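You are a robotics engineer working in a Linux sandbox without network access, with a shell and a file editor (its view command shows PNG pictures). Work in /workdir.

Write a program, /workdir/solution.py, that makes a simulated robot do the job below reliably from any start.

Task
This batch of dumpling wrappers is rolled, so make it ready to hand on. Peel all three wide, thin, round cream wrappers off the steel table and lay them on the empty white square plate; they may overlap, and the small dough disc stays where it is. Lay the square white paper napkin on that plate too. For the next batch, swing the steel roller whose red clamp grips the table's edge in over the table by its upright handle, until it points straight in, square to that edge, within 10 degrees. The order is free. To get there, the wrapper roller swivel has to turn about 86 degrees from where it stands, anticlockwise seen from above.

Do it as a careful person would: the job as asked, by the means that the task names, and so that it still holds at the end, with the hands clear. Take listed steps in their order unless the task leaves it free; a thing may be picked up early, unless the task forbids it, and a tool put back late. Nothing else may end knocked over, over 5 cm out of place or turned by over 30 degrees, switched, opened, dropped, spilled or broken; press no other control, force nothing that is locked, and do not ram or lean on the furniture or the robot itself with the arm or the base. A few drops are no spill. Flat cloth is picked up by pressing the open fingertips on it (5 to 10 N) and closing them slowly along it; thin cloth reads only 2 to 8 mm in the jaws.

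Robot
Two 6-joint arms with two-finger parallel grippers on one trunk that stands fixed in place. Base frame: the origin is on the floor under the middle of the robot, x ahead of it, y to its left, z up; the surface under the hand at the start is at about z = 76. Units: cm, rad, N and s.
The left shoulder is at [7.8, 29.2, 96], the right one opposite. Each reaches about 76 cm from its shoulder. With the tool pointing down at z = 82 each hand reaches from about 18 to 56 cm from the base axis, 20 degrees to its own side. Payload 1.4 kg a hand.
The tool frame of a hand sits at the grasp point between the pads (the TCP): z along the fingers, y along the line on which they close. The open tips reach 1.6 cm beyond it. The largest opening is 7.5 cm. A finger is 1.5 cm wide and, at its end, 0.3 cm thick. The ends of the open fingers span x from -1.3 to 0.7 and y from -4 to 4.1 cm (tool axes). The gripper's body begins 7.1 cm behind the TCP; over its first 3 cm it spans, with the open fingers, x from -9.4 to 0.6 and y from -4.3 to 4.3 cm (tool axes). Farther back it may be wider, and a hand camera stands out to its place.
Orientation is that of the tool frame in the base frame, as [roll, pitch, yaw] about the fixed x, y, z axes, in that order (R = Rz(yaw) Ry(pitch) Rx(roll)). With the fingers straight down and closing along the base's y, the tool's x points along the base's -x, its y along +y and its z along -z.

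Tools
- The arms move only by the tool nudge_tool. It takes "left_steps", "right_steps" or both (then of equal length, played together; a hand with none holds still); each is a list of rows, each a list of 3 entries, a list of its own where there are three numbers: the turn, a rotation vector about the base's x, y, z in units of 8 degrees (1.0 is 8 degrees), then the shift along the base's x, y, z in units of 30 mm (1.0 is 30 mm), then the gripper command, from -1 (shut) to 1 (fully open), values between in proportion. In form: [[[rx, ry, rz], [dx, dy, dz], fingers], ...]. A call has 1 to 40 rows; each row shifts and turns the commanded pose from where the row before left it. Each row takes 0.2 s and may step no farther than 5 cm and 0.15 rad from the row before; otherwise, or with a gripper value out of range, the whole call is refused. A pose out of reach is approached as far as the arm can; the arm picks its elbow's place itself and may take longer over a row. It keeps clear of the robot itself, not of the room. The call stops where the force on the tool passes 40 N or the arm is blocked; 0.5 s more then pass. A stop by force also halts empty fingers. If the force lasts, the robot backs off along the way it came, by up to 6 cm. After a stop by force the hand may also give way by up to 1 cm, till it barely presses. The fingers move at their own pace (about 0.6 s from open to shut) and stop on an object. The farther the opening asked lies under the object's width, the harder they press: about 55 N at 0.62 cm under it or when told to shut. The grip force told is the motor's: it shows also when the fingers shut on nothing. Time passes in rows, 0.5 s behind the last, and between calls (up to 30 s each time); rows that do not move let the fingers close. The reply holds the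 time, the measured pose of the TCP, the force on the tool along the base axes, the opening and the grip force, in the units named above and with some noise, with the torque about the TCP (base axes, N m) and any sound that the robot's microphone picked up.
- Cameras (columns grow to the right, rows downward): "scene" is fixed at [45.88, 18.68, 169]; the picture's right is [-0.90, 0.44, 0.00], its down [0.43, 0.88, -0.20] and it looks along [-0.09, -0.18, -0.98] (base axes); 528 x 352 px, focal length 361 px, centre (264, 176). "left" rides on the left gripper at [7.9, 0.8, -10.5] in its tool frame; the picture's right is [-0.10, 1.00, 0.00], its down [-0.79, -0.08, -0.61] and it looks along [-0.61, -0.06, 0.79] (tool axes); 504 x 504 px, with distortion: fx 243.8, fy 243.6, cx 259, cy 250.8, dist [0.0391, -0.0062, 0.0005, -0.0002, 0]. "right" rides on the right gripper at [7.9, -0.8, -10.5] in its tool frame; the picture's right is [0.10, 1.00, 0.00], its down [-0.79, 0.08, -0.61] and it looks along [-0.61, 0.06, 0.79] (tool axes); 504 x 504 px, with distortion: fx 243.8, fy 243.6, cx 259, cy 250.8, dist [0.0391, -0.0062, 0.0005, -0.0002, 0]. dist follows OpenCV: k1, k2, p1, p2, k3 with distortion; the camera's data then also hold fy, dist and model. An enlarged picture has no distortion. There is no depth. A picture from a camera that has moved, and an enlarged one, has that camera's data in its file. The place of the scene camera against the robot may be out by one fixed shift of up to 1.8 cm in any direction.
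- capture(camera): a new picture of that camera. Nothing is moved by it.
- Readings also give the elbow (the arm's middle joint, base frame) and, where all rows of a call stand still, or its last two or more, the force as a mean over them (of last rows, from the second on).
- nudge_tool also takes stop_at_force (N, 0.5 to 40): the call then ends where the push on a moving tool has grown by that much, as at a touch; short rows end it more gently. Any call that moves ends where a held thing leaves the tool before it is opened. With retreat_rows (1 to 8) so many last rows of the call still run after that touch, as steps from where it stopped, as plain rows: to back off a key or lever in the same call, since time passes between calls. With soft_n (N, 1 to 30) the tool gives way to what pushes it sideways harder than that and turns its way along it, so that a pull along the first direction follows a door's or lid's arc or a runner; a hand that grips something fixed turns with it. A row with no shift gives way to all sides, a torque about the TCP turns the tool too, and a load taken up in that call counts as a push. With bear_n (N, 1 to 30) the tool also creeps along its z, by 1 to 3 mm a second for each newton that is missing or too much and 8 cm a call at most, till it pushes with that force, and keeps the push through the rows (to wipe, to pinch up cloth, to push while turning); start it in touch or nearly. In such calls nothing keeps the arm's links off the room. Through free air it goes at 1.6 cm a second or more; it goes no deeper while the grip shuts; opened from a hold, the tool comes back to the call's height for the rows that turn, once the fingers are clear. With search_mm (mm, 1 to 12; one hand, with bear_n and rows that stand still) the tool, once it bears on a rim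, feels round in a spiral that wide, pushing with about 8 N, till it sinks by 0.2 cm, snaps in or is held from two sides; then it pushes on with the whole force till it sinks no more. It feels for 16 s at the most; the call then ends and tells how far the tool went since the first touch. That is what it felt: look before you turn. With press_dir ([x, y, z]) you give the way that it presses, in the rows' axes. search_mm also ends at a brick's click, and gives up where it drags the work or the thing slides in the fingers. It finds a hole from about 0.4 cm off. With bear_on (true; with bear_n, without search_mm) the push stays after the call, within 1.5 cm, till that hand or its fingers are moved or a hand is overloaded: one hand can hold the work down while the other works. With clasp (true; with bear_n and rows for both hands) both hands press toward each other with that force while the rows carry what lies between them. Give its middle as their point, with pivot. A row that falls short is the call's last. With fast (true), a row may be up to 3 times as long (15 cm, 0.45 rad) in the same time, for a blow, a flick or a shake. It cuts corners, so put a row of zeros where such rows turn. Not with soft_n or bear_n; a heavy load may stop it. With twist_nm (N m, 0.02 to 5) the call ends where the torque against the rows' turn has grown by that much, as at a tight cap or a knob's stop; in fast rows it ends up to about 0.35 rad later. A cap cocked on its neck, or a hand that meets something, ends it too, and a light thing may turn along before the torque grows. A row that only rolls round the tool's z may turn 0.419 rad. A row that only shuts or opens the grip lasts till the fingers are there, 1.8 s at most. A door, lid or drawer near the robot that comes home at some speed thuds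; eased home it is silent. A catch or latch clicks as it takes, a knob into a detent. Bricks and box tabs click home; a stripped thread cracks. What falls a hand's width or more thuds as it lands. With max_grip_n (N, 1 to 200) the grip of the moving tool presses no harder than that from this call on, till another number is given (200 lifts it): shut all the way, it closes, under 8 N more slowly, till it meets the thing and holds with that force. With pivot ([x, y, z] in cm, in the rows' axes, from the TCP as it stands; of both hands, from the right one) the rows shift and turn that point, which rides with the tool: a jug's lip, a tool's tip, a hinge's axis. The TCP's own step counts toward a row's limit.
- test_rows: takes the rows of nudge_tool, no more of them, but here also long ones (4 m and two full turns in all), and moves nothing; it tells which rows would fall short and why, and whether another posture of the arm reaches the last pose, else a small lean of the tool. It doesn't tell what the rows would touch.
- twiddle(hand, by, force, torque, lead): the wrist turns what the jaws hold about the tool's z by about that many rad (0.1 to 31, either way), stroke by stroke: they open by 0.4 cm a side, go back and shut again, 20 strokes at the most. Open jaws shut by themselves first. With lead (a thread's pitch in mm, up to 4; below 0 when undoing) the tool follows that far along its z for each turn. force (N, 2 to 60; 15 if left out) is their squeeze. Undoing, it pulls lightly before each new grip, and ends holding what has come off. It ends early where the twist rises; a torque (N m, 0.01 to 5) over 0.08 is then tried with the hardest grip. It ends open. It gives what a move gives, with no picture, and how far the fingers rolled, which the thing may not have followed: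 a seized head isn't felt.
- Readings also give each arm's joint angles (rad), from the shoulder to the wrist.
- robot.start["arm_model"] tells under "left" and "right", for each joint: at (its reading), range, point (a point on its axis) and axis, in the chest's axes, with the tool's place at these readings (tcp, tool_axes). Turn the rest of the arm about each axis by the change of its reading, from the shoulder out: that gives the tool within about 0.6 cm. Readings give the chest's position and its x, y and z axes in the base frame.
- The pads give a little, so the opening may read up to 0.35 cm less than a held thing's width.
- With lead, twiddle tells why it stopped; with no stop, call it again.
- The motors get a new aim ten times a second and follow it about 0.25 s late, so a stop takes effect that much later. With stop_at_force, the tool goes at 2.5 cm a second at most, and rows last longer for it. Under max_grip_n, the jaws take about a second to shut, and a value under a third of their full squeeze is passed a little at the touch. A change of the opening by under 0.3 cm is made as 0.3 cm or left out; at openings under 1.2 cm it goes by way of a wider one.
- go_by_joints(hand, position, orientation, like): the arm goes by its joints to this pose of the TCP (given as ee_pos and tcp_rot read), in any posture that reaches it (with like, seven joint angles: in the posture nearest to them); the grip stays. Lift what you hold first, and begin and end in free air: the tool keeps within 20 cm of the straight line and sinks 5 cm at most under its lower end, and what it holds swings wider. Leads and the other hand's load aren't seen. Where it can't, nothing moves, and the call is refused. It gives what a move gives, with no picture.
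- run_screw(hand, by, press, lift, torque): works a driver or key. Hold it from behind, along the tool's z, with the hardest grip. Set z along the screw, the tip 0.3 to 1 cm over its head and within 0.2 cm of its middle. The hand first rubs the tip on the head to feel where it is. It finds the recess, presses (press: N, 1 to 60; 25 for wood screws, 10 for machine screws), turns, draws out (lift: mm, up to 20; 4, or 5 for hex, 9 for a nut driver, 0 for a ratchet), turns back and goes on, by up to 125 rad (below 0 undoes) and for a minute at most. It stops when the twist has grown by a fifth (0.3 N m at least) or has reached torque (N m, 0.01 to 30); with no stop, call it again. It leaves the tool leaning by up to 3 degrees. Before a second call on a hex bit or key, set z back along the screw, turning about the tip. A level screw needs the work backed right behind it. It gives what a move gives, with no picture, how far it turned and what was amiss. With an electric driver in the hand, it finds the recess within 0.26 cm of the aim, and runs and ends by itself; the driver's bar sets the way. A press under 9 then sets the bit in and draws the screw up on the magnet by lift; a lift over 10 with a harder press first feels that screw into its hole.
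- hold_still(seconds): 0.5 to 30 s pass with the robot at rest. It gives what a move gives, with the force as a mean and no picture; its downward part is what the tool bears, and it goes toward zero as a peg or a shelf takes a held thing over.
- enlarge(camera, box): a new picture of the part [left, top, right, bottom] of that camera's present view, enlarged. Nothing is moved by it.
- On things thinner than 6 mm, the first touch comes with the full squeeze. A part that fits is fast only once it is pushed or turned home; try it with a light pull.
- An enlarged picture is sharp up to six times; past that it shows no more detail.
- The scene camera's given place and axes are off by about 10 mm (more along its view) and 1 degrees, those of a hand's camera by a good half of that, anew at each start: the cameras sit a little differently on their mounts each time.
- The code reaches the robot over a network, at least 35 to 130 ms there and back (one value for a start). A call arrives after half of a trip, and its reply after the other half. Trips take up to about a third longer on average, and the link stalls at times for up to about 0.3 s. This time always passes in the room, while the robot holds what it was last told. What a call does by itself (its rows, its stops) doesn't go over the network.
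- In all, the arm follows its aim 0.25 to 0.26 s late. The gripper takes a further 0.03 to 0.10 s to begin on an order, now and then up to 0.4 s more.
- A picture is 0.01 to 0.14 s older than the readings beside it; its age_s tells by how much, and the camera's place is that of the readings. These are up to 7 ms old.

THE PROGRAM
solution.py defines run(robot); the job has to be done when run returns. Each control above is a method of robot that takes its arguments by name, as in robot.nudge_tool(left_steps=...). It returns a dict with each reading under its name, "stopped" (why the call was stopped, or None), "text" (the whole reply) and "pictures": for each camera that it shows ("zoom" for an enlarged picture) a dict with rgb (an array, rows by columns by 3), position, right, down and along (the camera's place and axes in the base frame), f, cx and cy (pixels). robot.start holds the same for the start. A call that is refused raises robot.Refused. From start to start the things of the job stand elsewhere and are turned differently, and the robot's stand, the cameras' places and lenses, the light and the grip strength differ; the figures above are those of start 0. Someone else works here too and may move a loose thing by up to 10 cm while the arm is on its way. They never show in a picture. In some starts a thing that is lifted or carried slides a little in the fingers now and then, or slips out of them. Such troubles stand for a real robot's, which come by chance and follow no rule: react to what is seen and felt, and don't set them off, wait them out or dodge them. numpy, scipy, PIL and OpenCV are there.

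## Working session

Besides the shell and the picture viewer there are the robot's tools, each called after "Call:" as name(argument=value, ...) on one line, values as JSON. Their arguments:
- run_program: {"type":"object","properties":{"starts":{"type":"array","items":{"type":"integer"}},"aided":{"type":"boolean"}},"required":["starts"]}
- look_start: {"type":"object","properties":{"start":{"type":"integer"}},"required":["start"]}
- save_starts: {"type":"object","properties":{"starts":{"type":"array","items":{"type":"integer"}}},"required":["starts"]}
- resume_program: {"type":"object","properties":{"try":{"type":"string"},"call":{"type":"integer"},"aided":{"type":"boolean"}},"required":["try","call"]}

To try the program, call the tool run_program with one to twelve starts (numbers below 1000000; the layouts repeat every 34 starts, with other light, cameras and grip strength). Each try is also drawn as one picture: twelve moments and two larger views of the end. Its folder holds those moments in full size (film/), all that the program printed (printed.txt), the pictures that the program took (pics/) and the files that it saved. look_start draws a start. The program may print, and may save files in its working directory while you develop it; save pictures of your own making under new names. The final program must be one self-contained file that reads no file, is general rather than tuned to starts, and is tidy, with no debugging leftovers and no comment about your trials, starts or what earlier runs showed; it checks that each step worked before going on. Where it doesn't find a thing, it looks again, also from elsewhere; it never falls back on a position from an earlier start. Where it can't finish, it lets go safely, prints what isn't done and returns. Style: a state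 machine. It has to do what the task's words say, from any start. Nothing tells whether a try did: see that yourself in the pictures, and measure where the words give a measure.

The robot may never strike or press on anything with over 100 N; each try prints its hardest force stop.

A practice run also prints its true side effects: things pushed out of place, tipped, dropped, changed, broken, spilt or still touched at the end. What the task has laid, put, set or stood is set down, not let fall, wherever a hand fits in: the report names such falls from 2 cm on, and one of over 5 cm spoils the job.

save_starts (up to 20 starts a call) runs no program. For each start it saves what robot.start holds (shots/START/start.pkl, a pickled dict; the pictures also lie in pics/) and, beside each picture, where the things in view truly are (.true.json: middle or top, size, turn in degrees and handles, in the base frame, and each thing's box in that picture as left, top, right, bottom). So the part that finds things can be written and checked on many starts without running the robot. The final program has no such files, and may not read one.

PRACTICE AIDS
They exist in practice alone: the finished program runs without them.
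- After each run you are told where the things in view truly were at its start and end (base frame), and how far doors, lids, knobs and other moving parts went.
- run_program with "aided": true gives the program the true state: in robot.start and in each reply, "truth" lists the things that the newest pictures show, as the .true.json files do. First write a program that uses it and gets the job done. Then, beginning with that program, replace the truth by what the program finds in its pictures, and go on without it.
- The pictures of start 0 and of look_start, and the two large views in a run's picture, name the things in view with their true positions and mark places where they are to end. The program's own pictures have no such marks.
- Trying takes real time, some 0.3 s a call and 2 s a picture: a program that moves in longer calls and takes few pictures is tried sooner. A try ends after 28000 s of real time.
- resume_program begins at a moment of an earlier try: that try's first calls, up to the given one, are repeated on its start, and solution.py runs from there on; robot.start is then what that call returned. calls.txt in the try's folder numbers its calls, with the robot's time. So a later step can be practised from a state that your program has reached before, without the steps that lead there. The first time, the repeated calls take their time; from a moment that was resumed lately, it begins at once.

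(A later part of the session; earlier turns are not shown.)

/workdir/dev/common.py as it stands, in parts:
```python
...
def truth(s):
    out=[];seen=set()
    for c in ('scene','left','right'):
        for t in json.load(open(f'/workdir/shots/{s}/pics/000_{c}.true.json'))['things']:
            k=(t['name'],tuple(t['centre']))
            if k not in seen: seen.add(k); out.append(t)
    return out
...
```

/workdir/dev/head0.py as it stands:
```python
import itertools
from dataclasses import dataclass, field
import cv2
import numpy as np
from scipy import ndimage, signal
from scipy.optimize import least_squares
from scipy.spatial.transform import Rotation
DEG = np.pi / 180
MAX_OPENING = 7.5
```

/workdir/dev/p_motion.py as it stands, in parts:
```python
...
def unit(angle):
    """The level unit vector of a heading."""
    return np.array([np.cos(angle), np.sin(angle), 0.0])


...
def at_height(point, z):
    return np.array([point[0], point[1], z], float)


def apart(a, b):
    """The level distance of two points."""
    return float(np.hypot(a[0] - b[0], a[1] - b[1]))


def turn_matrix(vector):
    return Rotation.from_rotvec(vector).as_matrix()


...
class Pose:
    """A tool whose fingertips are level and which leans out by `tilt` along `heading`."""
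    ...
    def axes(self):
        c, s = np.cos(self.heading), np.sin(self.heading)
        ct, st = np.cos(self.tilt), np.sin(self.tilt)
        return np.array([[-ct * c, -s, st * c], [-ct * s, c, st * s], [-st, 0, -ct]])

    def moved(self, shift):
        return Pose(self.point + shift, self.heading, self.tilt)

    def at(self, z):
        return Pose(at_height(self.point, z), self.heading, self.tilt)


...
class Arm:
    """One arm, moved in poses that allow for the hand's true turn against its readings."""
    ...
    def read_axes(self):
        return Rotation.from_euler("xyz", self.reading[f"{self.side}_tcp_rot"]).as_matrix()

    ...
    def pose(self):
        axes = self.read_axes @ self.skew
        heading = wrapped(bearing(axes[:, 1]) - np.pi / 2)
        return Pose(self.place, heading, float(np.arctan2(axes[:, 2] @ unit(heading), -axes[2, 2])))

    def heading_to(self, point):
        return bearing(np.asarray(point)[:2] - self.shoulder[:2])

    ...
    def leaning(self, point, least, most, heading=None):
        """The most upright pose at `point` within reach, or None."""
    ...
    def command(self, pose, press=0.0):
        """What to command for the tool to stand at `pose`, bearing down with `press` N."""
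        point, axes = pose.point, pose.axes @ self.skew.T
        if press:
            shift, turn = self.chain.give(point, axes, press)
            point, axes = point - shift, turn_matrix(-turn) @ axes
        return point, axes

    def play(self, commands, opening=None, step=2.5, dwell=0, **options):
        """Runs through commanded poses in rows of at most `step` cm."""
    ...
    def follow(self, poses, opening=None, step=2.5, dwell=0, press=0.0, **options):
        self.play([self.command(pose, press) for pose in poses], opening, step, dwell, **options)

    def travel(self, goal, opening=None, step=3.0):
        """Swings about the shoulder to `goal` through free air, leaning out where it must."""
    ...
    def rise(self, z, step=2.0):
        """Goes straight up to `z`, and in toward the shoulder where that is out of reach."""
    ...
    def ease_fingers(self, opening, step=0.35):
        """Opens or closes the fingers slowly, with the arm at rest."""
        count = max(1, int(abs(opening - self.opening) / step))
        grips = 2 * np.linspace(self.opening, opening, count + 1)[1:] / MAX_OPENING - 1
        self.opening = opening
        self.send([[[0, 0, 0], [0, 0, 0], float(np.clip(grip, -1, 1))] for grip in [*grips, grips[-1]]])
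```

```bash
cd /workdir/runs; for s in 12 20; do echo == $s; cut -c1-135 007_start$s/out.txt; done; head -12 007_start27/out.txt | cut -c1-520; tail -n +10 007_start27/out.txt | awk '{print $1,$(NF-14),$(NF-13),$(NF-10)}' | tr '\n' ';'
```

```text
== 12
==== [42.  31.  76.1] 8 2.0
above 6.5 [42.33 31.06 80.56] tilt 2.7 roll 0.21 F [0.3, 0.1, 1.3] M [0.01, 0.07, 0.01] w 6.0
pressed 9.4 [42.06 30.98 77.72] tilt 2.2 roll 0.21 F [0.0, -0.1, 9.1] M [-0.15, 0.04, 0.04] w 5.98
  r0 10.4 [42.06 30.98 77.72] tilt 2.2 roll 0.21 F [0.1, 0.4, 8.3] M [-0.15, 0.03, 0.05] w 5.98
  r2 11.3 [42.05 30.9  77.72] tilt 2.1 roll 1.01 F [-2.4, 1.6, 8.7] M [-0.3, -0.01, -0.02] w 5.98
  r4 12.3 [42.06 30.82 77.81] tilt 2.2 roll 2.78 F [1.3, 1.1, 9.8] M [-0.37, 0.01, -0.02] w 5.98
  r6 13.2 [42.03 30.76 77.91] tilt 2.2 roll 4.67 F [-1.6, 0.6, 8.5] M [-0.31, 0.06, -0.05] w 5.98
  r4 14.2 [42.04 30.93 77.87] tilt 2.2 roll 3.87 F [-1.5, -0.3, 8.6] M [-0.14, 0.06, 0.05] w 5.98
  r2 15.1 [42.07 30.95 77.8 ] tilt 2.2 roll 2.21 F [1.3, 0.1, 8.6] M [-0.23, 0.08, 0.04] w 5.98
  r0 16.1 [42.02 31.   77.72] tilt 2.1 roll 0.38 F [-1.4, 0.2, 7.1] M [-0.12, 0.11, 0.06] w 5.98
  r-2 17.0 [41.93 30.97 77.65] tilt 2.1 roll -1.81 F [-2.8, 0.4, 8.0] M [-0.12, 0.06, 0.02] w 5.98
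  r-4 18.0 [41.94 31.08 77.65] tilt 2.1 roll -2.72 F [-1.8, -1.3, 8.2] M [0.38, 0.03, 0.04] w 5.98
  r-6 18.9 [41.94 31.11 77.75] tilt 2.1 roll -4.39 F [-2.4, -2.1, 8.7] M [0.42, 0.04, 0.01] w 5.98
  r-4 19.9 [41.98 31.03 77.74] tilt 2.0 roll -3.98 F [-0.9, 0.3, 7.3] M [0.2, 0.03, -0.05] w 5.98
  r-2 20.8 [41.94 30.96 77.62] tilt 1.9 roll -2.10 F [-1.7, -0.7, 8.6] M [0.12, 0.01, -0.04] w 6.0
  r0 21.8 [41.93 30.85 77.64] tilt 1.8 roll -1.18 F [-1.1, 0.2, 8.7] M [-0.28, -0.04, -0.02] w 5.98
[[54.0, 31.0, 76.1], [41.9, 30.9, 76.1], [60.0, 19.0, 76.1]]
==== [54.  31.  76.1] 12 16.0
above 28.0 [54.21 31.09 80.82] tilt 16.8 roll -0.03 F [0.9, 0.2, 3.9] M [-0.01, 0.14, 0.0] w 6.0
pressed 32.4 [54.   31.07 77.8 ] tilt 16.0 roll -0.20 F [-1.7, 0.6, 13.7] M [-0.3, 0.13, -0.02] w 5.98
  r0 33.4 [54.   31.07 77.8 ] tilt 16.0 roll -0.20 F [-2.2, 0.4, 14.1] M [-0.27, 0.08, -0.02] w 5.98
  r2 34.3 [54.   31.04 77.83] tilt 15.7 roll 0.86 F [-4.4, 2.4, 13.5] M [-0.4, 0.0, -0.1] w 5.98
  r4 35.5 [53.97 30.98 77.93] tilt 15.8 roll 2.68 F [-5.6, 0.7, 15.0] M [-0.5, 0.02, -0.04] w 5.98
  r6 36.7 [53.99 30.88 78.01] tilt 15.9 roll 5.11 F [-4.5, 1.8, 15.6] M [-0.48, 0.02, -0.07] w 5.98
  r4 37.6 [53.97 31.02 77.96] tilt 15.9 roll 4.06 F [-4.2, 0.9, 14.5] M [-0.27, 0.15, 0.07] w 5.98
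  r2 38.5 [53.98 30.99 77.91] tilt 15.8 roll 2.24 F [-2.0, -0.4, 12.9] M [-0.3, 0.17, -0.01] w 5.98
  r0 39.5 [53.97 31.05 77.81] tilt 15.8 roll -0.20 F [-1.7, 0.6, 12.9] M [-0.28, 0.12, 0.02] w 5.98
  r-2 40.5 [53.97 31.1  77.73] tilt 15.8 roll -1.91 F [-2.3, 0.8, 14.4] M [0.16, 0.11, 0.05] w 5.98
  r-4 41.4 [53.94 31.28 77.76] tilt 15.7 roll -2.24 F [-3.5, -0.9, 14.1] M [0.36, 0.15, 0.11] w 5.98
  r-6 42.3 [53.92 31.38 77.82] tilt 15.6 roll -3.56 F [-3.9, -1.6, 14.0] M [0.56, 0.06, 0.12] w 5.98
  r-4 43.3 [53.92 31.33 77.81] tilt 15.6 roll -2.68 F [1.1, -0.3, 14.5] M [0.44, 0.16, 0.08] w 5.98
  r-2 44.2 [53.93 31.11 77.74] tilt 15.6 roll -1.63 F [1.2, 0.9, 14.4] M [-0.09, 0.11, -0.08] w 5.98
  r0 45.2 [53.9  31.07 77.74] tilt 15.6 roll -1.14 F [1.4, 0.9, 15.1] M [-0.42, 0.12, -0.1] w 5.98
[[54.0, 31.0, 76.1], [41.9, 30.9, 76.1], [60.0, 19.0, 76.1]]
== 20
==== [47.  26.  76.1] 8 2.0
above 6.4 [47.43 26.17 80.52] tilt 2.7 roll 0.32 F [0.3, -1.0, 2.5] M [0.08, 0.1, 0.04] w 6.0
pressed 9.7 [47.08 26.16 77.69] tilt 2.0 roll 0.49 F [-0.2, 0.1, 8.4] M [0.18, -0.14, 0.0] w 6.0
  r0 10.8 [47.08 26.16 77.69] tilt 2.0 roll 0.49 F [1.0, -0.7, 8.3] M [0.17, -0.07, -0.01] w 6.0
  r2 11.9 [47.07 26.07 77.68] tilt 2.0 roll 1.69 F [0.6, 0.9, 8.7] M [-0.28, -0.03, -0.01] w 6.0
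  r4 12.9 [47.06 26.06 77.72] tilt 2.0 roll 3.01 F [0.5, 1.9, 10.5] M [-0.54, -0.12, -0.04] w 6.0
  r6 13.9 [47.06 26.04 77.86] tilt 1.9 roll 5.02 F [0.1, 1.3, 10.0] M [-0.49, -0.13, -0.03] w 5.98
  r4 14.9 [47.03 26.05 77.81] tilt 1.9 roll 3.81 F [0.9, 0.7, 8.6] M [-0.24, 0.01, 0.0] w 6.0
  r2 16.0 [47.04 26.03 77.74] tilt 1.9 roll 2.50 F [-0.9, -0.2, 8.5] M [-0.21, 0.02, 0.04] w 6.0
  r0 17.1 [47.07 26.14 77.66] tilt 1.9 roll 0.89 F [-0.4, -0.6, 9.7] M [0.23, -0.07, -0.01] w 6.0
  r-2 18.1 [47.08 26.2  77.73] tilt 1.9 roll -0.61 F [1.2, -1.2, 10.2] M [0.38, -0.19, -0.01] w 6.0
  r-4 19.1 [47.07 26.2  77.79] tilt 1.9 roll -2.50 F [-1.2, -0.8, 10.1] M [0.36, -0.18, 0.04] w 6.0
  r-6 20.2 [47.06 26.27 77.93] tilt 1.9 roll -4.62 F [-2.5, 0.4, 10.3] M [0.38, -0.22, 0.0] w 6.0
  r-4 21.2 [47.05 26.1  77.91] tilt 1.8 roll -3.87 F [-2.3, 0.6, 8.9] M [0.12, 0.01, -0.03] w 6.0
  r-2 22.2 [47.05 26.04 77.84] tilt 1.8 roll -2.27 F [-1.7, -0.3, 8.3] M [0.08, 0.0, -0.04] w 6.0
  r0 23.3 [47.07 26.19 77.69] tilt 1.8 roll 0.38 F [-3.2, 0.3, 7.9] M [0.15, -0.06, -0.02] w 6.0
[[59.0, 26.0, 76.1], [47.0, 25.9, 76.1], [65.0, 14.0, 76.1]]
==== [59.  26.  76.1] 12 16.0
above 29.9 [58.85 25.79 80.11] tilt 15.8 roll 0.20 F [-15.6, 2.1, 0.1] M [-0.02, -0.01, -0.05] w 6.0
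pressed 34.8 [58.79 26.09 77.36] tilt 14.9 roll 0.48 F [1.2, -0.9, 13.4] M [0.35, -0.13, 0.03] w 6.0
  r0 36.0 [58.79 26.09 77.36] tilt 14.9 roll 0.48 F [-0.1, -1.2, 13.0] M [0.31, -0.14, 0.05] w 6.0
  r2 37.0 [58.8  26.05 77.32] tilt 14.9 roll 1.97 F [-1.5, 0.5, 12.5] M [-0.01, -0.05, 0.0] w 6.0
  r4 38.0 [58.79 25.85 77.3 ] tilt 14.9 roll 2.58 F [-4.3, 0.7, 12.3] M [-0.41, -0.08, -0.11] w 6.0
  r6 39.0 [58.84 25.8  77.35] tilt 15.1 roll 3.80 F [-4.9, 1.2, 13.7] M [-0.58, -0.14, -0.09] w 6.0
  r4 40.1 [58.84 25.83 77.3 ] tilt 15.2 roll 2.80 F [2.3, 0.3, 12.3] M [-0.46, -0.09, -0.04] w 6.0
  r2 41.1 [58.89 26.01 77.33] tilt 15.0 roll 2.03 F [-4.1, -0.2, 12.3] M [0.01, -0.1, 0.02] w 6.0
  r0 42.1 [58.85 26.05 77.32] tilt 15.3 roll 1.47 F [2.4, -1.5, 12.3] M [0.33, -0.12, 0.1] w 6.0
  r-2 43.1 [58.87 26.09 77.4 ] tilt 15.2 roll -0.70 F [-4.5, -1.2, 13.4] M [0.42, -0.14, 0.07] w 6.0
  r-4 44.5 [58.87 26.13 77.51] tilt 15.4 roll -2.52 F [3.4, -0.9, 13.9] M [0.45, -0.09, 0.03] w 6.0
  r-6 45.5 [58.92 26.19 77.61] tilt 15.3 roll -4.73 F [-4.2, -0.3, 14.1] M [0.42, -0.24, 0.08] w 5.98
  r-4 46.5 [58.88 26.09 77.59] tilt 15.3 roll -4.07 F [-4.3, -0.5, 13.6] M [0.25, -0.15, 0.04] w 6.0
  r-2 47.5 [58.89 26.11 77.46] tilt 15.4 roll -1.75 F [-2.9, -0.4, 13.2] M [0.3, -0.13, 0.01] w 6.0
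  r0 48.5 [58.88 26.03 77.39] tilt 15.3 roll 0.42 F [-2.4, 0.1, 12.7] M [0.26, -0.05, -0.02] w 6.0
[[59.2, 26.0, 76.1], [47.0, 25.9, 76.1], [65.0, 14.0, 76.1]]
-10 14 True left hand would fall short: row 2 (row 2: the arm would meet the robot's body; short by 3.6 cm and 0.035 rad; no clear posture reaches the last pose from here) ['stopped', 'text', 'left hand would fall short', 'truth', 'pictures']
-10 18 True every row is in reach ['stopped', 'text', 'every row is in reach', 'truth', 'pictures']
-10 22 True every row is in reach ['stopped', 'text', 'every row is in reach', 'truth', 'pictures']
0 14 True left hand would fall short: row 2 (row 2: the arm would meet the robot's body; short by 3.8 cm and 0.0 rad; no clear posture reaches the last pose from here) ['stopped', 'text', 'left hand would fall short', 'truth', 'pictures']
0 18 True every row is in reach ['stopped', 'text', 'every row is in reach', 'truth', 'pictures']
0 22 True every row is in reach ['stopped', 'text', 'every row is in reach', 'truth', 'pictures']
16 14 True left hand would fall short: row 2 (row 2: the arm would meet the robot's body; short by 5.3 cm and 0.07 rad; no clear posture reaches the last pose from here) ['stopped', 'text', 'left hand would fall short', 'truth', 'pictures']
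16 18 True left hand would fall short: row 2 (row 2: the arm would meet the robot's body; short by 3.2 cm and 0.052 rad; no clear posture reaches the last pose from here; it does with the tool turned by [-0.471, -0.192, -0.105] rad about the base axes) ['stopped', 'text', 'left hand would fall short', 'truth', 'pictures']
16 22 True left hand would fall short: row 2 (row 2: the arm would meet the robot's body; short by 1.1 cm and 0.017 rad; no clear posture reaches the last pose from here; it does with the tool turned by [-0.244, -0.087, -0.052] rad about the base axes) ['stopped', 'text', 'left hand would fall short', 'truth', 'pictures']
==== [36.1 55.9 76.1] 8 2.0
above 10.0 [36.47 56.09 80.45] tilt 2.8 roll -0.03 F [-0.4, -0.9, 2.2] M [-0.01, 0.04, -0.04] w 6.0
pressed 13.3 [36.25 55.97 77.81] tilt 2.3 roll -0.21 F [0.8, 0.9, 8.8] M [-0.07, -0.03, -0.05] w 6.0awk: cmd. line:1: (FILENAME=- FNR=1) fatal: attempt to access field -8
```

```bash
cd /workdir/dev; tail -n +10 ../runs/007_start27/out.txt | cut -c1-125 | awk 'NR<=33' | sed 's/\[[^]]*\] tilt/ tilt/' | cut -c1-100 | head -34
python3 - <<'EOF'
from common import *
for s in (12,2,20,31,0,5,7,9):
    T=truth(s); print(s,[t['centre'] for t in T if 'plate' in t['name']])
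EOF
cat common.py
```

```text
==== [36.1 55.9 76.1] 8 2.0
above 10.0  tilt 2.8 roll -0.03 F [-0.4, -0.9, 2.2] M [-0.01, 0.04, -0.04] w 6.0
pressed 13.3  tilt 2.3 roll -0.21 F [0.8, 0.9, 8.8] M [-0.07, -0.03, -0.05] w 6.0
  r0 14.5  tilt 2.3 roll -0.21 F [1.1, -0.2, 8.7] M [-0.05, 0.0, -0.05] w 6.0
  r2 15.6  tilt 2.3 roll 0.26 F [1.0, 2.6, 9.1] M [-0.22, -0.3, -0.02] w 5.98
  r4 16.6  tilt 2.3 roll 2.27 F [1.5, 2.5, 10.7] M [-0.29, -0.36, -0.06] w 5.98
  r6 17.7  tilt 2.3 roll 4.33 F [0.0, 1.8, 9.9] M [-0.3, -0.35, -0.02] w 5.98
  r4 18.7  tilt 2.3 roll 3.81 F [-0.7, -0.9, 9.5] M [-0.17, -0.11, 0.02] w 5.98
  r2 19.8  tilt 2.3 roll 1.98 F [-0.5, 0.7, 8.3] M [-0.14, -0.05, 0.01] w 5.98
  r0 20.8  tilt 2.2 roll -0.03 F [-2.2, -0.9, 7.7] M [-0.1, -0.06, 0.04] w 5.98
  r-2 21.9  tilt 2.2 roll -1.12 F [-0.6, -3.0, 8.9] M [0.27, 0.18, 0.08] w 5.98
  r-4 22.9  tilt 2.1 roll -2.78 F [-0.9, -3.6, 8.7] M [0.3, 0.25, 0.02] w 5.98
  r-6 24.0  tilt 2.2 roll -4.67 F [-0.2, -1.1, 10.0] M [0.31, 0.25, 0.04] w 5.98
  r-4 25.1  tilt 2.2 roll -4.21 F [0.2, -1.0, 9.4] M [0.17, 0.11, -0.03] w 5.98
  r-2 26.1  tilt 2.1 roll -1.98 F [-1.3, -1.9, 8.2] M [0.14, 0.19, -0.06] w 5.98
  r0 27.2  tilt 2.1 roll -0.32 F [-1.1, -1.1, 9.5] M [-0.02, 0.06, -0.01] w 6.0
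[[23.3, 60.1, 76.1], [14.8, 51.6, 76.1], [36.0, 55.8, 76.1]]
==== [23.3 60.1 76.1] 12 16.0
above 34.0  tilt 16.5 roll 0.20 F [-0.5, -0.1, 2.7] M [-0.03, 0.07, -0.02] w 6.0
pressed 37.9  tilt 16.3 roll -0.09 F [-1.5, -2.7, 15.2] M [-0.02, -0.14, 0.0] w 5.98
  r0 39.1  tilt 16.3 roll -0.09 F [-2.3, -2.9, 15.7] M [0.0, -0.12, -0.03] w 5.98
  r2 40.2  tilt 16.3 roll 0.69 F [-3.1, -0.3, 15.7] M [-0.24, -0.48, -0.09] w 5.98
  r4 41.2  tilt 16.1 roll 2.62 F [-3.3, 0.0, 17.0] M [-0.3, -0.58, -0.07] w 5.97
  r6 42.3  tilt 16.1 roll 4.60 F [-4.2, -1.7, 16.8] M [-0.27, -0.48, -0.11] w 5.98
  r4 43.3  tilt 16.2 roll 3.72 F [0.0, -0.9, 16.9] M [-0.23, -0.38, -0.05] w 5.98
  r2 44.4  tilt 16.2 roll 1.46 F [-0.5, -0.7, 15.7] M [-0.17, -0.38, -0.02] w 5.98
  r0 45.5  tilt 16.1 roll -0.02 F [-0.2, -1.6, 14.2] M [-0.12, -0.09, 0.03] w 5.98
  r-2 46.6  tilt 16.2 roll -0.86 F [1.0, -1.9, 16.4] M [0.13, 0.25, 0.11] w 5.98
  r-4 47.7  tilt 16.4 roll -2.40 F [1.2, -3.2, 17.5] M [0.37, 0.53, 0.11] w 5.98
  r-6 48.7  tilt 16.3 roll -4.43 F [-0.1, -2.9, 19.1] M [0.39, 0.53, 0.1] w 5.97
  r-4 49.8  tilt 16.3 roll -3.50 F [-0.5, -2.2, 17.3] M [0.29, 0.46, 0.03] w 5.98
  r-2 50.8  tilt 16.2 roll -1.63 F [0.1, -0.3, 14.8] M [0.24, 0.34, -0.01] w 5.98
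  r0 51.9  tilt 16.1 roll -0.36 F [-1.7, -1.2, 15.0] M [-0.04, -0.02, -0.04] w 5.98
12 [[38.6, 15.5, 77.0]]
2 [[49.7, 14.9, 77.0]]
20 [[48.4, 10.8, 77.0]]
31 [[45.0, 20.3, 77.0]]
0 [[46.2, 14.0, 77.0]]
5 [[43.3, 16.1, 77.0]]
7 [[45.2, 17.4, 77.0]]
9 [[50.5, 19.1, 77.0]]
import pickle, json, numpy as np, cv2
def load(s): return pickle.load(open(f'/workdir/shots/{s}/start.pkl','rb'))
def truth(s):
    out=[];seen=set()
    for c in ('scene','left','right'):
        for t in json.load(open(f'/workdir/shots/{s}/pics/000_{c}.true.json'))['things']:
            k=(t['name'],tuple(t['centre']))
            if k not in seen: seen.add(k); out.append(t)
    return out
def save(name,rgb): cv2.imwrite(name,cv2.cvtColor(np.ascontiguousarray(rgb),cv2.COLOR_RGB2BGR))
```

```bash
cd /workdir/dev; cat > e6.py <<'EOF'
def say(*a): print(*a,file=open('out.txt','a'))
def things(robot,name,cam='scene'):
    r=robot.capture(camera=cam); return [t for t in r['truth'] if name in t['name']]
def roll(A): return np.arcsin(A.read_axes[2,1])/DEG
def st(A,tag): say(tag,A.reading['t'],A.place,'tilt %.1f roll %.2f'%(A.pose.tilt/DEG,roll(A)),'Fz',A.reading[A.side+'_force'][2],'w',A.width,A.reading[A.side+'_grasp_force'])
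def rolled(A,g,r,F):
    p,ax=A.command(g,F); return p,turn_matrix(unit(g.heading)*r*DEG)@ax
def level(A,g,F,rs):
    out=[]; base=np.arcsin(A.command(g)[1][2,1])/DEG
    A.play([rolled(A,g,rs[0]+1.5,F)])
    for r in rs:
        A.play([rolled(A,g,r,F)],dwell=1); out.append((roll(A),np.dot(A.reading[A.side+'_moment'],unit(g.heading))))
    o=np.array(out); say('  level',o.round(2).tolist())
    d=np.clip(np.diff(o[:,1]),0,None)**2; r0=(d*(o[1:,0]+o[:-1,0])/2).sum()/max(d.sum(),1e-9)
    A.skew=turn_matrix(-(g.axes.T@unit(g.heading))*(r0-base)*DEG)@A.skew if False else A.skew@turn_matrix(-(g.axes.T@unit(g.heading))*(r0-base)*DEG)
    say('  r0 %.2f base %.2f new %.2f'%(r0,base,np.arcsin(A.command(g)[1][2,1])/DEG))
def pinch(robot,A,c,name,dest,w,F,off=(0,0),zf=78.6,Fl=0,wo=None,drag=(0,0),trace=False,L=4):
    c=np.array(c); h=A.heading_to(c); u,v=unit(h),unit(h+np.pi/2); g=A.leaning(at_height(c+off[0]*u+off[1]*v,77.5),2*DEG,46*DEG)
    say('====',name,c,'w',w,'F',F,'off',off,'zf',zf,'Fl',Fl,'drag',drag,'tilt',g.tilt/DEG)
    first=not hasattr(A,'lev'); A.lev=1
    A.rise(86); A.travel(g.at(85),w); A.follow([g.at(80)])
    A.follow([g.at(77.7)],step=0.6); A.follow([g],step=0.5,press=F,dwell=1); st(A,'pressed')
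    level(A,g,F,np.arange(4.5,-5,-1.5) if first else (2,0.7,-0.7,-2))
    A.follow([g],press=F,dwell=1); st(A,'level'); robot.capture(camera='left')
    if trace:
        for o in np.arange(w-0.5,1.4,-0.5):
            A.play([],o,dwell=1); st(A,'  close %.1f'%o)
            if abs(o-3)<.3: robot.capture(camera='left')
    else: A.ease_fingers(1.5,0.5)
    A.play([],0,dwell=1); st(A,'shut'); robot.capture(camera='left')
    A.follow([g.at(77.7)],step=0.8); top=79+L+1
    A.follow([g.at(top)],step=0.8); st(A,'lift'); robot.capture(camera='left')
    h=A.heading_to(dest); u,v=unit(h),unit(h+np.pi/2); pf=at_height(dest+off[0]*u+off[1]*v,zf)
    e=A.leaning(at_height(pf+drag[0]*u+drag[1]*v,top),2*DEG,46*DEG); A.travel(e,step=2)
    f=Pose(pf,e.heading,e.tilt)
    A.follow([e.at(zf+0.75*L),f],step=0.6,dwell=1)
    if Fl: A.follow([f],step=0.5,press=Fl,dwell=1)
    st(A,'laid'); robot.capture(camera='left')
    A.ease_fingers(wo or w,0.5); st(A,'open'); robot.capture(camera='left'); A.follow([f,f.moved([0,0,3]),f.moved(-2*u+[0,0,9])],step=1)
    ts=things(robot,name,'left'); t=min(ts,key=lambda t:apart(t['centre'],dest)); say('RESULT',name,np.round(np.array(t['centre'])-dest,1),t['lies_open'],t['top_z'])
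def run(robot):
    L=Arm(robot,'left'); R=Arm(robot,'right'); T=robot.start['truth']
    W=sorted([t['centre'] for t in T if 'dumpling' in t['name']]); N=[t['centre'] for t in T if 'napkin' in t['name']][0]
    Pt=[t for t in T if 'plate' in t['name']][0]; P=np.array(Pt['centre'])
    R.rise(98); R.travel(R.out(-20*DEG,22,100,10*DEG))
    k={38.6:0,49.7:1,48.4:2,45.0:3}[P[0]]
    D=[P+3.3*unit(a*DEG) for a in (135,45,-45,-135)]
    V=[[dict(w=6,F=8,Fl=3,zf=78.4,trace=True),dict(w=6,F=8,zf=79),dict(w=5,F=8,Fl=3,zf=78.4)],
       [dict(w=6,F=8,Fl=3,zf=78.4),dict(w=5,F=8,zf=79),dict(w=6.5,F=8,zf=79.3)],
       [dict(w=5,F=8,Fl=3,zf=78.4,wo=7),dict(w=3,F=8,off=(0,2.2),drag=(0,-5),zf=79,L=6,trace=True),dict(w=3,F=8,off=(0,-2.2),drag=(0,5),zf=79,L=6)],
       [dict(w=4,F=8,off=(0,1.8),drag=(0,-4),zf=79,L=5),dict(w=7,F=8,zf=79),dict(w=4,F=8,Fl=3,zf=78.4,wo=6)]][k]
    for c,d,v in zip(W,D,V): pinch(robot,L,c,'dumpling',d,**v)
    pinch(robot,L,N,'napkin',D[3],**[dict(w=6,F=8,Fl=3,zf=78.6),dict(w=4,F=8,zf=79.5),dict(w=6,F=8,zf=79.5),dict(w=4,F=8,Fl=3,zf=78.6,wo=6)][k])
EOF
cat head0.py p_motion.py e6.py > ../solution.py
```

```text
(no output)
```

Call:
run_program(starts=[12,2,20,31], aided=true)

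```text
start 12: the program ran to its end; ended at 175 s after 113 calls; force stops 0; side effects: none; picture: runs/008_start12/film.png
truly, at the start (base frame, cm): finished dumpling wrapper middle [54.0, 31.0, 76.1], its own corners [[51.2, 33.9, 76.1], [51.2, 28.3, 76.1], [56.9, 28.0, 76.1], [56.8, 33.7, 76.1]], 100% lying open; plate of wrappers middle [38.6, 15.5, 77.0], turned 13.0 degrees; finished dumpling wrapper middle [42.0, 31.0, 76.1], its own corners [[39.1, 33.9, 76.1], [39.2, 28.2, 76.1], [45.0, 28.0, 76.1], [44.9, 33.9, 76.1]], 100% lying open; finished dumpling wrapper middle [60.0, 19.0, 76.1], its own corners [[57.2, 22.0, 76.1], [56.9, 16.1, 76.1], [63.1, 16.5, 76.1], [63.0, 21.8, 76.1]], 100% lying open; paper napkin middle [60.0, 2.0, 76.1], its own corners [[53.9, 5.5, 76.0], [55.9, -3.7, 76.0], [65.5, -1.9, 76.0], [63.7, 7.4, 76.1]], 100% lying open; wrapper roller swivel middle [32.6, -12.1, 78.1], turned to 0.0 degrees (shut 0.0, open 360.0); wrapper roller middle [34.0, -25.6, 78.0], turned to 0.0 degrees (shut 0.0, open 360.0); dough disc middle [40.0, -4.0, 76.5]; wrapper roller handle middle [35.8, -38.0, 81.7], turned to -0.0 degrees (shut 0.0, open 30.0); dough piece middle [65.2, -17.9, 77.2]; dough piece middle [66.5, -15.3, 77.3]; dough piece middle [67.9, 9.9, 77.2]; dough piece middle [71.1, 3.1, 77.2]; dough piece middle [69.9, -11.8, 77.2]; dough piece middle [70.8, -16.7, 77.1]; dough piece middle [72.2, -22.4, 77.2]
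truly, at the end (base frame, cm): finished dumpling wrapper middle [41.5, 19.1, 77.6], its own corners [[39.6, 21.2, 76.9], [38.4, 18.5, 76.9], [43.8, 17.2, 76.9], [44.7, 19.0, 77.3]], 63% lying open; plate of wrappers middle [38.5, 15.6, 77.0], turned 12.0 degrees; finished dumpling wrapper middle [42.2, 31.4, 76.1], its own corners [[39.2, 34.3, 76.1], [39.5, 28.6, 76.1], [45.3, 28.5, 76.1], [45.0, 34.3, 76.1]], 100% lying open; finished dumpling wrapper middle [41.6, 14.1, 77.3], its own corners [[39.4, 17.1, 77.2], [38.3, 12.7, 77.0], [44.3, 11.3, 77.2], [43.8, 14.3, 76.9]], 85% lying open; paper napkin middle [35.0, 11.6, 78.0], its own corners [[32.2, 15.5, 81.4], [30.9, 9.4, 78.5], [38.1, 7.2, 80.2], [37.9, 14.7, 78.0]], 56% lying open; wrapper roller swivel middle [32.6, -12.1, 78.1], turned to 0.0 degrees (shut 0.0, open 360.0); wrapper roller handle middle [35.8, -38.0, 81.7], turned to -0.0 degrees (shut 0.0, open 30.0); dough disc middle [40.0, -4.0, 76.5]; wrapper roller middle [34.0, -25.6, 78.0], turned to 0.0 degrees (shut 0.0, open 360.0); dough piece middle [67.9, 9.9, 77.2]; dough piece middle [71.1, 3.1, 77.2]; dough piece middle [73.3, 23.7, 77.2]; dough piece middle [72.3, -0.4, 77.2]; dough piece middle [74.1, 4.9, 77.2]
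truly, parts that move: wrapper roller swivel turns from 0 (shut) to 360 (open) degrees: 0 at the start, 0 to 0 on the way, 0 at the end; wrapper roller turns from 0 (shut) to 360 (open) degrees: 0 at the start, 0 to 0 on the way, 0 at the end; wrapper roller handle turns from 0 (shut) to 30 (open) degrees: -0 at the start, -0 to -0 on the way, -0 at the end

start 2: the program crashed; ended at 123 s after 79 calls; force stops 0; side effects: none; picture: runs/008_start2/film.png
truly, at the start (base frame, cm): finished dumpling wrapper middle [64.0, 31.0, 76.1], its own corners [[61.2, 33.9, 76.1], [61.2, 28.3, 76.1], [66.9, 28.0, 76.1], [66.8, 33.7, 76.1]], 100% lying open; plate of wrappers middle [49.7, 14.9, 77.0], turned -165.0 degrees; finished dumpling wrapper middle [52.0, 31.0, 76.1], its own corners [[49.1, 33.9, 76.1], [49.2, 28.2, 76.1], [55.0, 28.0, 76.1], [54.9, 33.9, 76.1]], 100% lying open; finished dumpling wrapper middle [70.0, 19.0, 76.1], its own corners [[67.2, 22.0, 76.1], [66.9, 16.1, 76.1], [73.1, 16.5, 76.1], [73.0, 21.8, 76.1]], 100% lying open; paper napkin middle [70.0, 2.0, 76.1], its own corners [[63.9, 5.5, 76.0], [65.9, -3.7, 76.0], [75.5, -1.9, 76.0], [73.7, 7.4, 76.1]], 100% lying open; wrapper roller swivel middle [42.6, -12.1, 78.1], turned to 0.0 degrees (shut 0.0, open 360.0); wrapper roller middle [44.0, -25.6, 78.0], turned to 0.0 degrees (shut 0.0, open 360.0); wrapper roller handle middle [45.8, -38.0, 81.7], turned to -0.0 degrees (shut 0.0, open 30.0); dough disc middle [50.0, -4.0, 76.5]
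truly, at the end (base frame, cm): finished dumpling wrapper middle [51.1, 17.5, 77.5], its own corners [[50.3, 15.9, 77.1], [50.1, 15.1, 77.3], [53.7, 17.5, 76.9], [50.7, 20.8, 77.1]], 60% lying open; plate of wrappers middle [49.7, 14.9, 77.0], turned -165.0 degrees; finished dumpling wrapper middle [47.5, 18.2, 77.1], its own corners [[43.9, 19.6, 77.6], [45.8, 14.7, 76.9], [51.4, 16.4, 76.9], [49.2, 21.8, 77.3]], 100% lying open; finished dumpling wrapper middle [51.9, 13.6, 77.5], its own corners [[48.9, 15.4, 78.8], [49.6, 10.4, 77.0], [55.4, 12.5, 77.1], [54.1, 16.7, 77.4]], 92% lying open; paper napkin middle [70.0, 2.0, 76.1], its own corners [[63.9, 5.5, 76.0], [65.9, -3.7, 76.0], [75.5, -1.9, 76.0], [73.7, 7.4, 76.1]], 100% lying open; wrapper roller swivel middle [42.6, -12.1, 78.1], turned to 0.0 degrees (shut 0.0, open 360.0); dough disc middle [50.0, -4.0, 76.5]; wrapper roller handle middle [45.8, -38.0, 81.7], turned to -0.0 degrees (shut 0.0, open 30.0); dough piece middle [77.9, 9.9, 77.2]; wrapper roller middle [44.0, -25.6, 78.0], turned to 0.0 degrees (shut 0.0, open 360.0); dough piece middle [81.1, 3.1, 77.2]; dough piece middle [83.2, 9.6, 77.2]; dough piece middle [84.1, 4.9, 77.2]; dough piece middle [82.3, -0.4, 77.2]; dough piece middle [85.3, 12.1, 77.3]; dough piece middle [85.6, 2.1, 77.2]
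truly, parts that move: wrapper roller swivel turns from 0 (shut) to 360 (open) degrees: 0 at the start, 0 to 0 on the way, 0 at the end; wrapper roller turns from 0 (shut) to 360 (open) degrees: 0 at the start, 0 to 0 on the way, 0 at the end; wrapper roller handle turns from 0 (shut) to 30 (open) degrees: -0 at the start, -0 to -0 on the way, -0 at the end
Traceback (most recent call last):
  File "solution.py", line 288, in run
    pinch(robot,L,N,'napkin',D[3],**[dict(w=6,F=8,Fl=3,zf=78.6),dict(w=4,F=8,zf=79.5),dict(w=6,F=8,zf=79.5),dict(w=4,F=8,Fl=3,zf=78.6,wo=6)][k])
    ~~~~~^^^^^^^^^^^^^^^^^^^^^^^^^^^^^^^^^^^^^^^^^^^^^^^^^^^^^^^^^^^^^^^^^^^^^^^^^^^^^^^^^^^^^^^^^^^^^^^^^^^^^^^^^^^^^^^^^^^^^^^^^^^^^^^^^^^^^^^
  File "solution.py", line 254, in pinch
    say('====',name,c,'w',w,'F',F,'off',off,'zf',zf,'Fl',Fl,'drag',drag,'tilt',g.tilt/DEG)
                                                                               ^^^^^^
AttributeError: 'NoneType' object has no attribute 'tilt'

start 20: the program crashed; ended at 138 s after 95 calls; force stops 0; side effects: plate wrappers was pushed out of place; paper napkin is still touched; picture: runs/008_start20/film.png
truly, at the start (base frame, cm): finished dumpling wrapper middle [59.0, 26.0, 76.1], its own corners [[56.2, 28.9, 76.1], [56.2, 23.3, 76.1], [61.9, 23.0, 76.1], [61.8, 28.7, 76.1]], 100% lying open; plate of wrappers middle [48.4, 10.8, 77.0], turned 6.0 degrees; finished dumpling wrapper middle [47.0, 26.0, 76.1], its own corners [[44.1, 28.9, 76.1], [44.2, 23.2, 76.1], [50.0, 23.0, 76.1], [49.9, 28.9, 76.1]], 100% lying open; finished dumpling wrapper middle [65.0, 14.0, 76.1], its own corners [[62.2, 17.0, 76.1], [61.9, 11.1, 76.1], [68.1, 11.5, 76.1], [68.0, 16.8, 76.1]], 100% lying open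; paper napkin middle [65.0, -3.0, 76.1], its own corners [[58.9, 0.5, 76.0], [60.9, -8.7, 76.0], [70.5, -6.9, 76.0], [68.7, 2.4, 76.1]], 100% lying open; wrapper roller swivel middle [37.6, -17.1, 78.1], turned to 0.0 degrees (shut 0.0, open 360.0); wrapper roller middle [39.0, -30.6, 78.0], turned to 0.0 degrees (shut 0.0, open 360.0); wrapper roller handle middle [40.8, -43.0, 81.7], turned to -0.0 degrees (shut 0.0, open 30.0); dough disc middle [45.0, -9.0, 76.5]
truly, at the end (base frame, cm): finished dumpling wrapper middle [43.0, 11.5, 77.4], its own corners [[40.9, 12.8, 77.0], [39.7, 10.6, 77.3], [45.0, 8.6, 76.9], [46.3, 13.1, 77.2]], 77% lying open; plate of wrappers middle [41.0, 9.2, 77.0], turned 17.0 degrees; finished dumpling wrapper middle [38.6, 11.5, 77.1], its own corners [[35.7, 14.2, 77.6], [35.7, 9.0, 77.0], [41.5, 8.5, 76.9], [41.4, 14.3, 77.0]], 100% lying open; finished dumpling wrapper middle [64.8, 12.6, 76.1], its own corners [[62.1, 15.7, 76.1], [61.7, 9.8, 76.1], [67.9, 10.1, 76.1], [67.9, 15.4, 76.1]], 100% lying open; paper napkin middle [68.6, -5.1, 76.7], its own corners [[62.7, -2.1, 77.5], [64.9, -9.0, 76.0], [74.3, -8.7, 77.3], [71.0, 0.0, 76.1]], 81% lying open; wrapper roller swivel middle [37.6, -17.1, 78.1], turned to 0.0 degrees (shut 0.0, open 360.0); dough piece middle [76.1, -1.9, 77.2]; dough piece middle [72.9, 4.9, 77.2]; dough piece middle [77.3, -5.4, 77.2]; dough piece middle [79.1, -0.1, 77.2]; dough piece middle [80.6, -2.9, 77.2]; dough piece middle [78.2, 4.6, 77.2]; dough piece middle [79.4, -10.7, 77.2]; dough piece middle [74.9, -16.8, 77.2]; dough piece middle [81.1, -7.3, 77.1]; dough piece middle [78.2, -14.8, 77.3]
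truly, parts that move: wrapper roller swivel turns from 0 (shut) to 360 (open) degrees: 0 at the start, 0 to 0 on the way, 0 at the end; wrapper roller turns from 0 (shut) to 360 (open) degrees: 0 at the start, 0 to 0 on the way, 0 at the end; wrapper roller handle turns from 0 (shut) to 30 (open) degrees: -0 at the start, -0 to -0 on the way, -0 at the end
Traceback (most recent call last):
  File "solution.py", line 288, in run
    pinch(robot,L,N,'napkin',D[3],**[dict(w=6,F=8,Fl=3,zf=78.6),dict(w=4,F=8,zf=79.5),dict(w=6,F=8,zf=79.5),dict(w=4,F=8,Fl=3,zf=78.6,wo=6)][k])
    ~~~~~^^^^^^^^^^^^^^^^^^^^^^^^^^^^^^^^^^^^^^^^^^^^^^^^^^^^^^^^^^^^^^^^^^^^^^^^^^^^^^^^^^^^^^^^^^^^^^^^^^^^^^^^^^^^^^^^^^^^^^^^^^^^^^^^^^^^^^^
  File "solution.py", line 264, in pinch
    else: A.ease_fingers(1.5,0.5)
          ~~~~~~~~~~~~~~^^^^^^^^^
  File "solution.py", line 235, in ease_fingers
    self.send([[[0, 0, 0], [0, 0, 0], float(np.clip(grip, -1, 1))] for grip in [*grips, grips[-1]]])
    ~~~~~~~~~^^^^^^^^^^^^^^^^^^^^^^^^^^^^^^^^^^^^^^^^^^^^^^^^^^^^^^^^^^^^^^^^^^^^^^^^^^^^^^^^^^^^^^^
  File "solution.py", line 197, in send
    raise Blocked(self.reading["stopped"])
<run_path>.Blocked: stopped in row 10 (left hand): the arm was blocked; the commanded pose is now the measured one

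start 31: the program ran to its end; ended at 218 s after 105 calls; force stops 0; side effects: none; picture: runs/008_start31/film.png
truly, at the start (base frame, cm): finished dumpling wrapper middle [59.0, 36.0, 76.1], its own corners [[56.2, 38.9, 76.1], [56.2, 33.3, 76.1], [61.9, 33.0, 76.1], [61.8, 38.7, 76.1]], 100% lying open; plate of wrappers middle [45.0, 20.3, 77.0], turned 95.0 degrees; finished dumpling wrapper middle [47.0, 36.0, 76.1], its own corners [[44.1, 38.9, 76.1], [44.2, 33.2, 76.1], [50.0, 33.0, 76.1], [49.9, 38.9, 76.1]], 100% lying open; finished dumpling wrapper middle [65.0, 24.0, 76.1], its own corners [[62.2, 27.0, 76.1], [61.9, 21.1, 76.1], [68.1, 21.5, 76.1], [68.0, 26.8, 76.1]], 100% lying open; paper napkin middle [65.0, 7.0, 76.1], its own corners [[58.9, 10.5, 76.0], [60.9, 1.3, 76.0], [70.5, 3.1, 76.0], [68.7, 12.4, 76.1]], 100% lying open; wrapper roller swivel middle [37.6, -7.1, 78.1], turned to 0.0 degrees (shut 0.0, open 360.0); wrapper roller middle [39.0, -20.6, 78.0], turned to 0.0 degrees (shut 0.0, open 360.0); wrapper roller handle middle [40.8, -33.0, 81.7], turned to -0.0 degrees (shut 0.0, open 30.0); dough disc middle [45.0, 1.0, 76.5]; dough piece middle [70.2, -12.9, 77.2]; dough piece middle [71.6, -10.3, 77.3]; dough piece middle [74.9, -6.8, 77.2]; dough piece middle [75.8, -11.7, 77.1]; dough piece middle [77.2, -17.4, 77.2]
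truly, at the end (base frame, cm): finished dumpling wrapper middle [48.3, 22.5, 77.6], its own corners [[45.8, 23.7, 77.2], [45.6, 21.5, 77.9], [50.6, 20.0, 77.0], [50.7, 25.2, 77.4]], 75% lying open; plate of wrappers middle [45.0, 20.3, 77.0], turned 95.0 degrees; finished dumpling wrapper middle [43.1, 22.9, 77.1], its own corners [[41.2, 26.3, 77.7], [39.7, 21.1, 77.0], [45.1, 19.2, 76.9], [46.5, 24.8, 76.9]], 100% lying open; finished dumpling wrapper middle [46.4, 16.6, 77.3], its own corners [[42.8, 16.8, 76.9], [44.2, 15.9, 76.9], [50.3, 15.5, 77.2], [47.7, 19.9, 77.0]], 81% lying open; paper napkin middle [42.0, 18.0, 78.0], its own corners [[37.5, 19.4, 81.7], [38.4, 13.6, 77.8], [46.3, 15.3, 80.0], [43.9, 22.6, 77.7]], 63% lying open; wrapper roller swivel middle [37.6, -7.1, 78.1], turned to 0.0 degrees (shut 0.0, open 360.0); dough disc middle [45.0, 1.0, 76.5]; wrapper roller handle middle [40.8, -33.0, 81.7], turned to -0.0 degrees (shut 0.0, open 30.0); wrapper roller middle [39.0, -20.6, 78.0], turned to 0.0 degrees (shut 0.0, open 360.0); dough piece middle [72.9, 14.9, 77.2]; dough piece middle [76.1, 8.1, 77.2]; dough piece middle [77.3, 4.6, 77.2]; dough piece middle [79.1, 9.9, 77.2]; dough piece middle [80.6, 7.1, 77.2]; dough piece middle [82.1, 10.2, 77.3]; dough piece middle [71.6, -10.3, 77.3]
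truly, parts that move: wrapper roller swivel turns from 0 (shut) to 360 (open) degrees: 0 at the start, 0 to 0 on the way, 0 at the end; wrapper roller turns from 0 (shut) to 360 (open) degrees: 0 at the start, 0 to 0 on the way, 0 at the end; wrapper roller handle turns from 0 (shut) to 30 (open) degrees: -0 at the start, -0 to -0 on the way, -0 at the end
```

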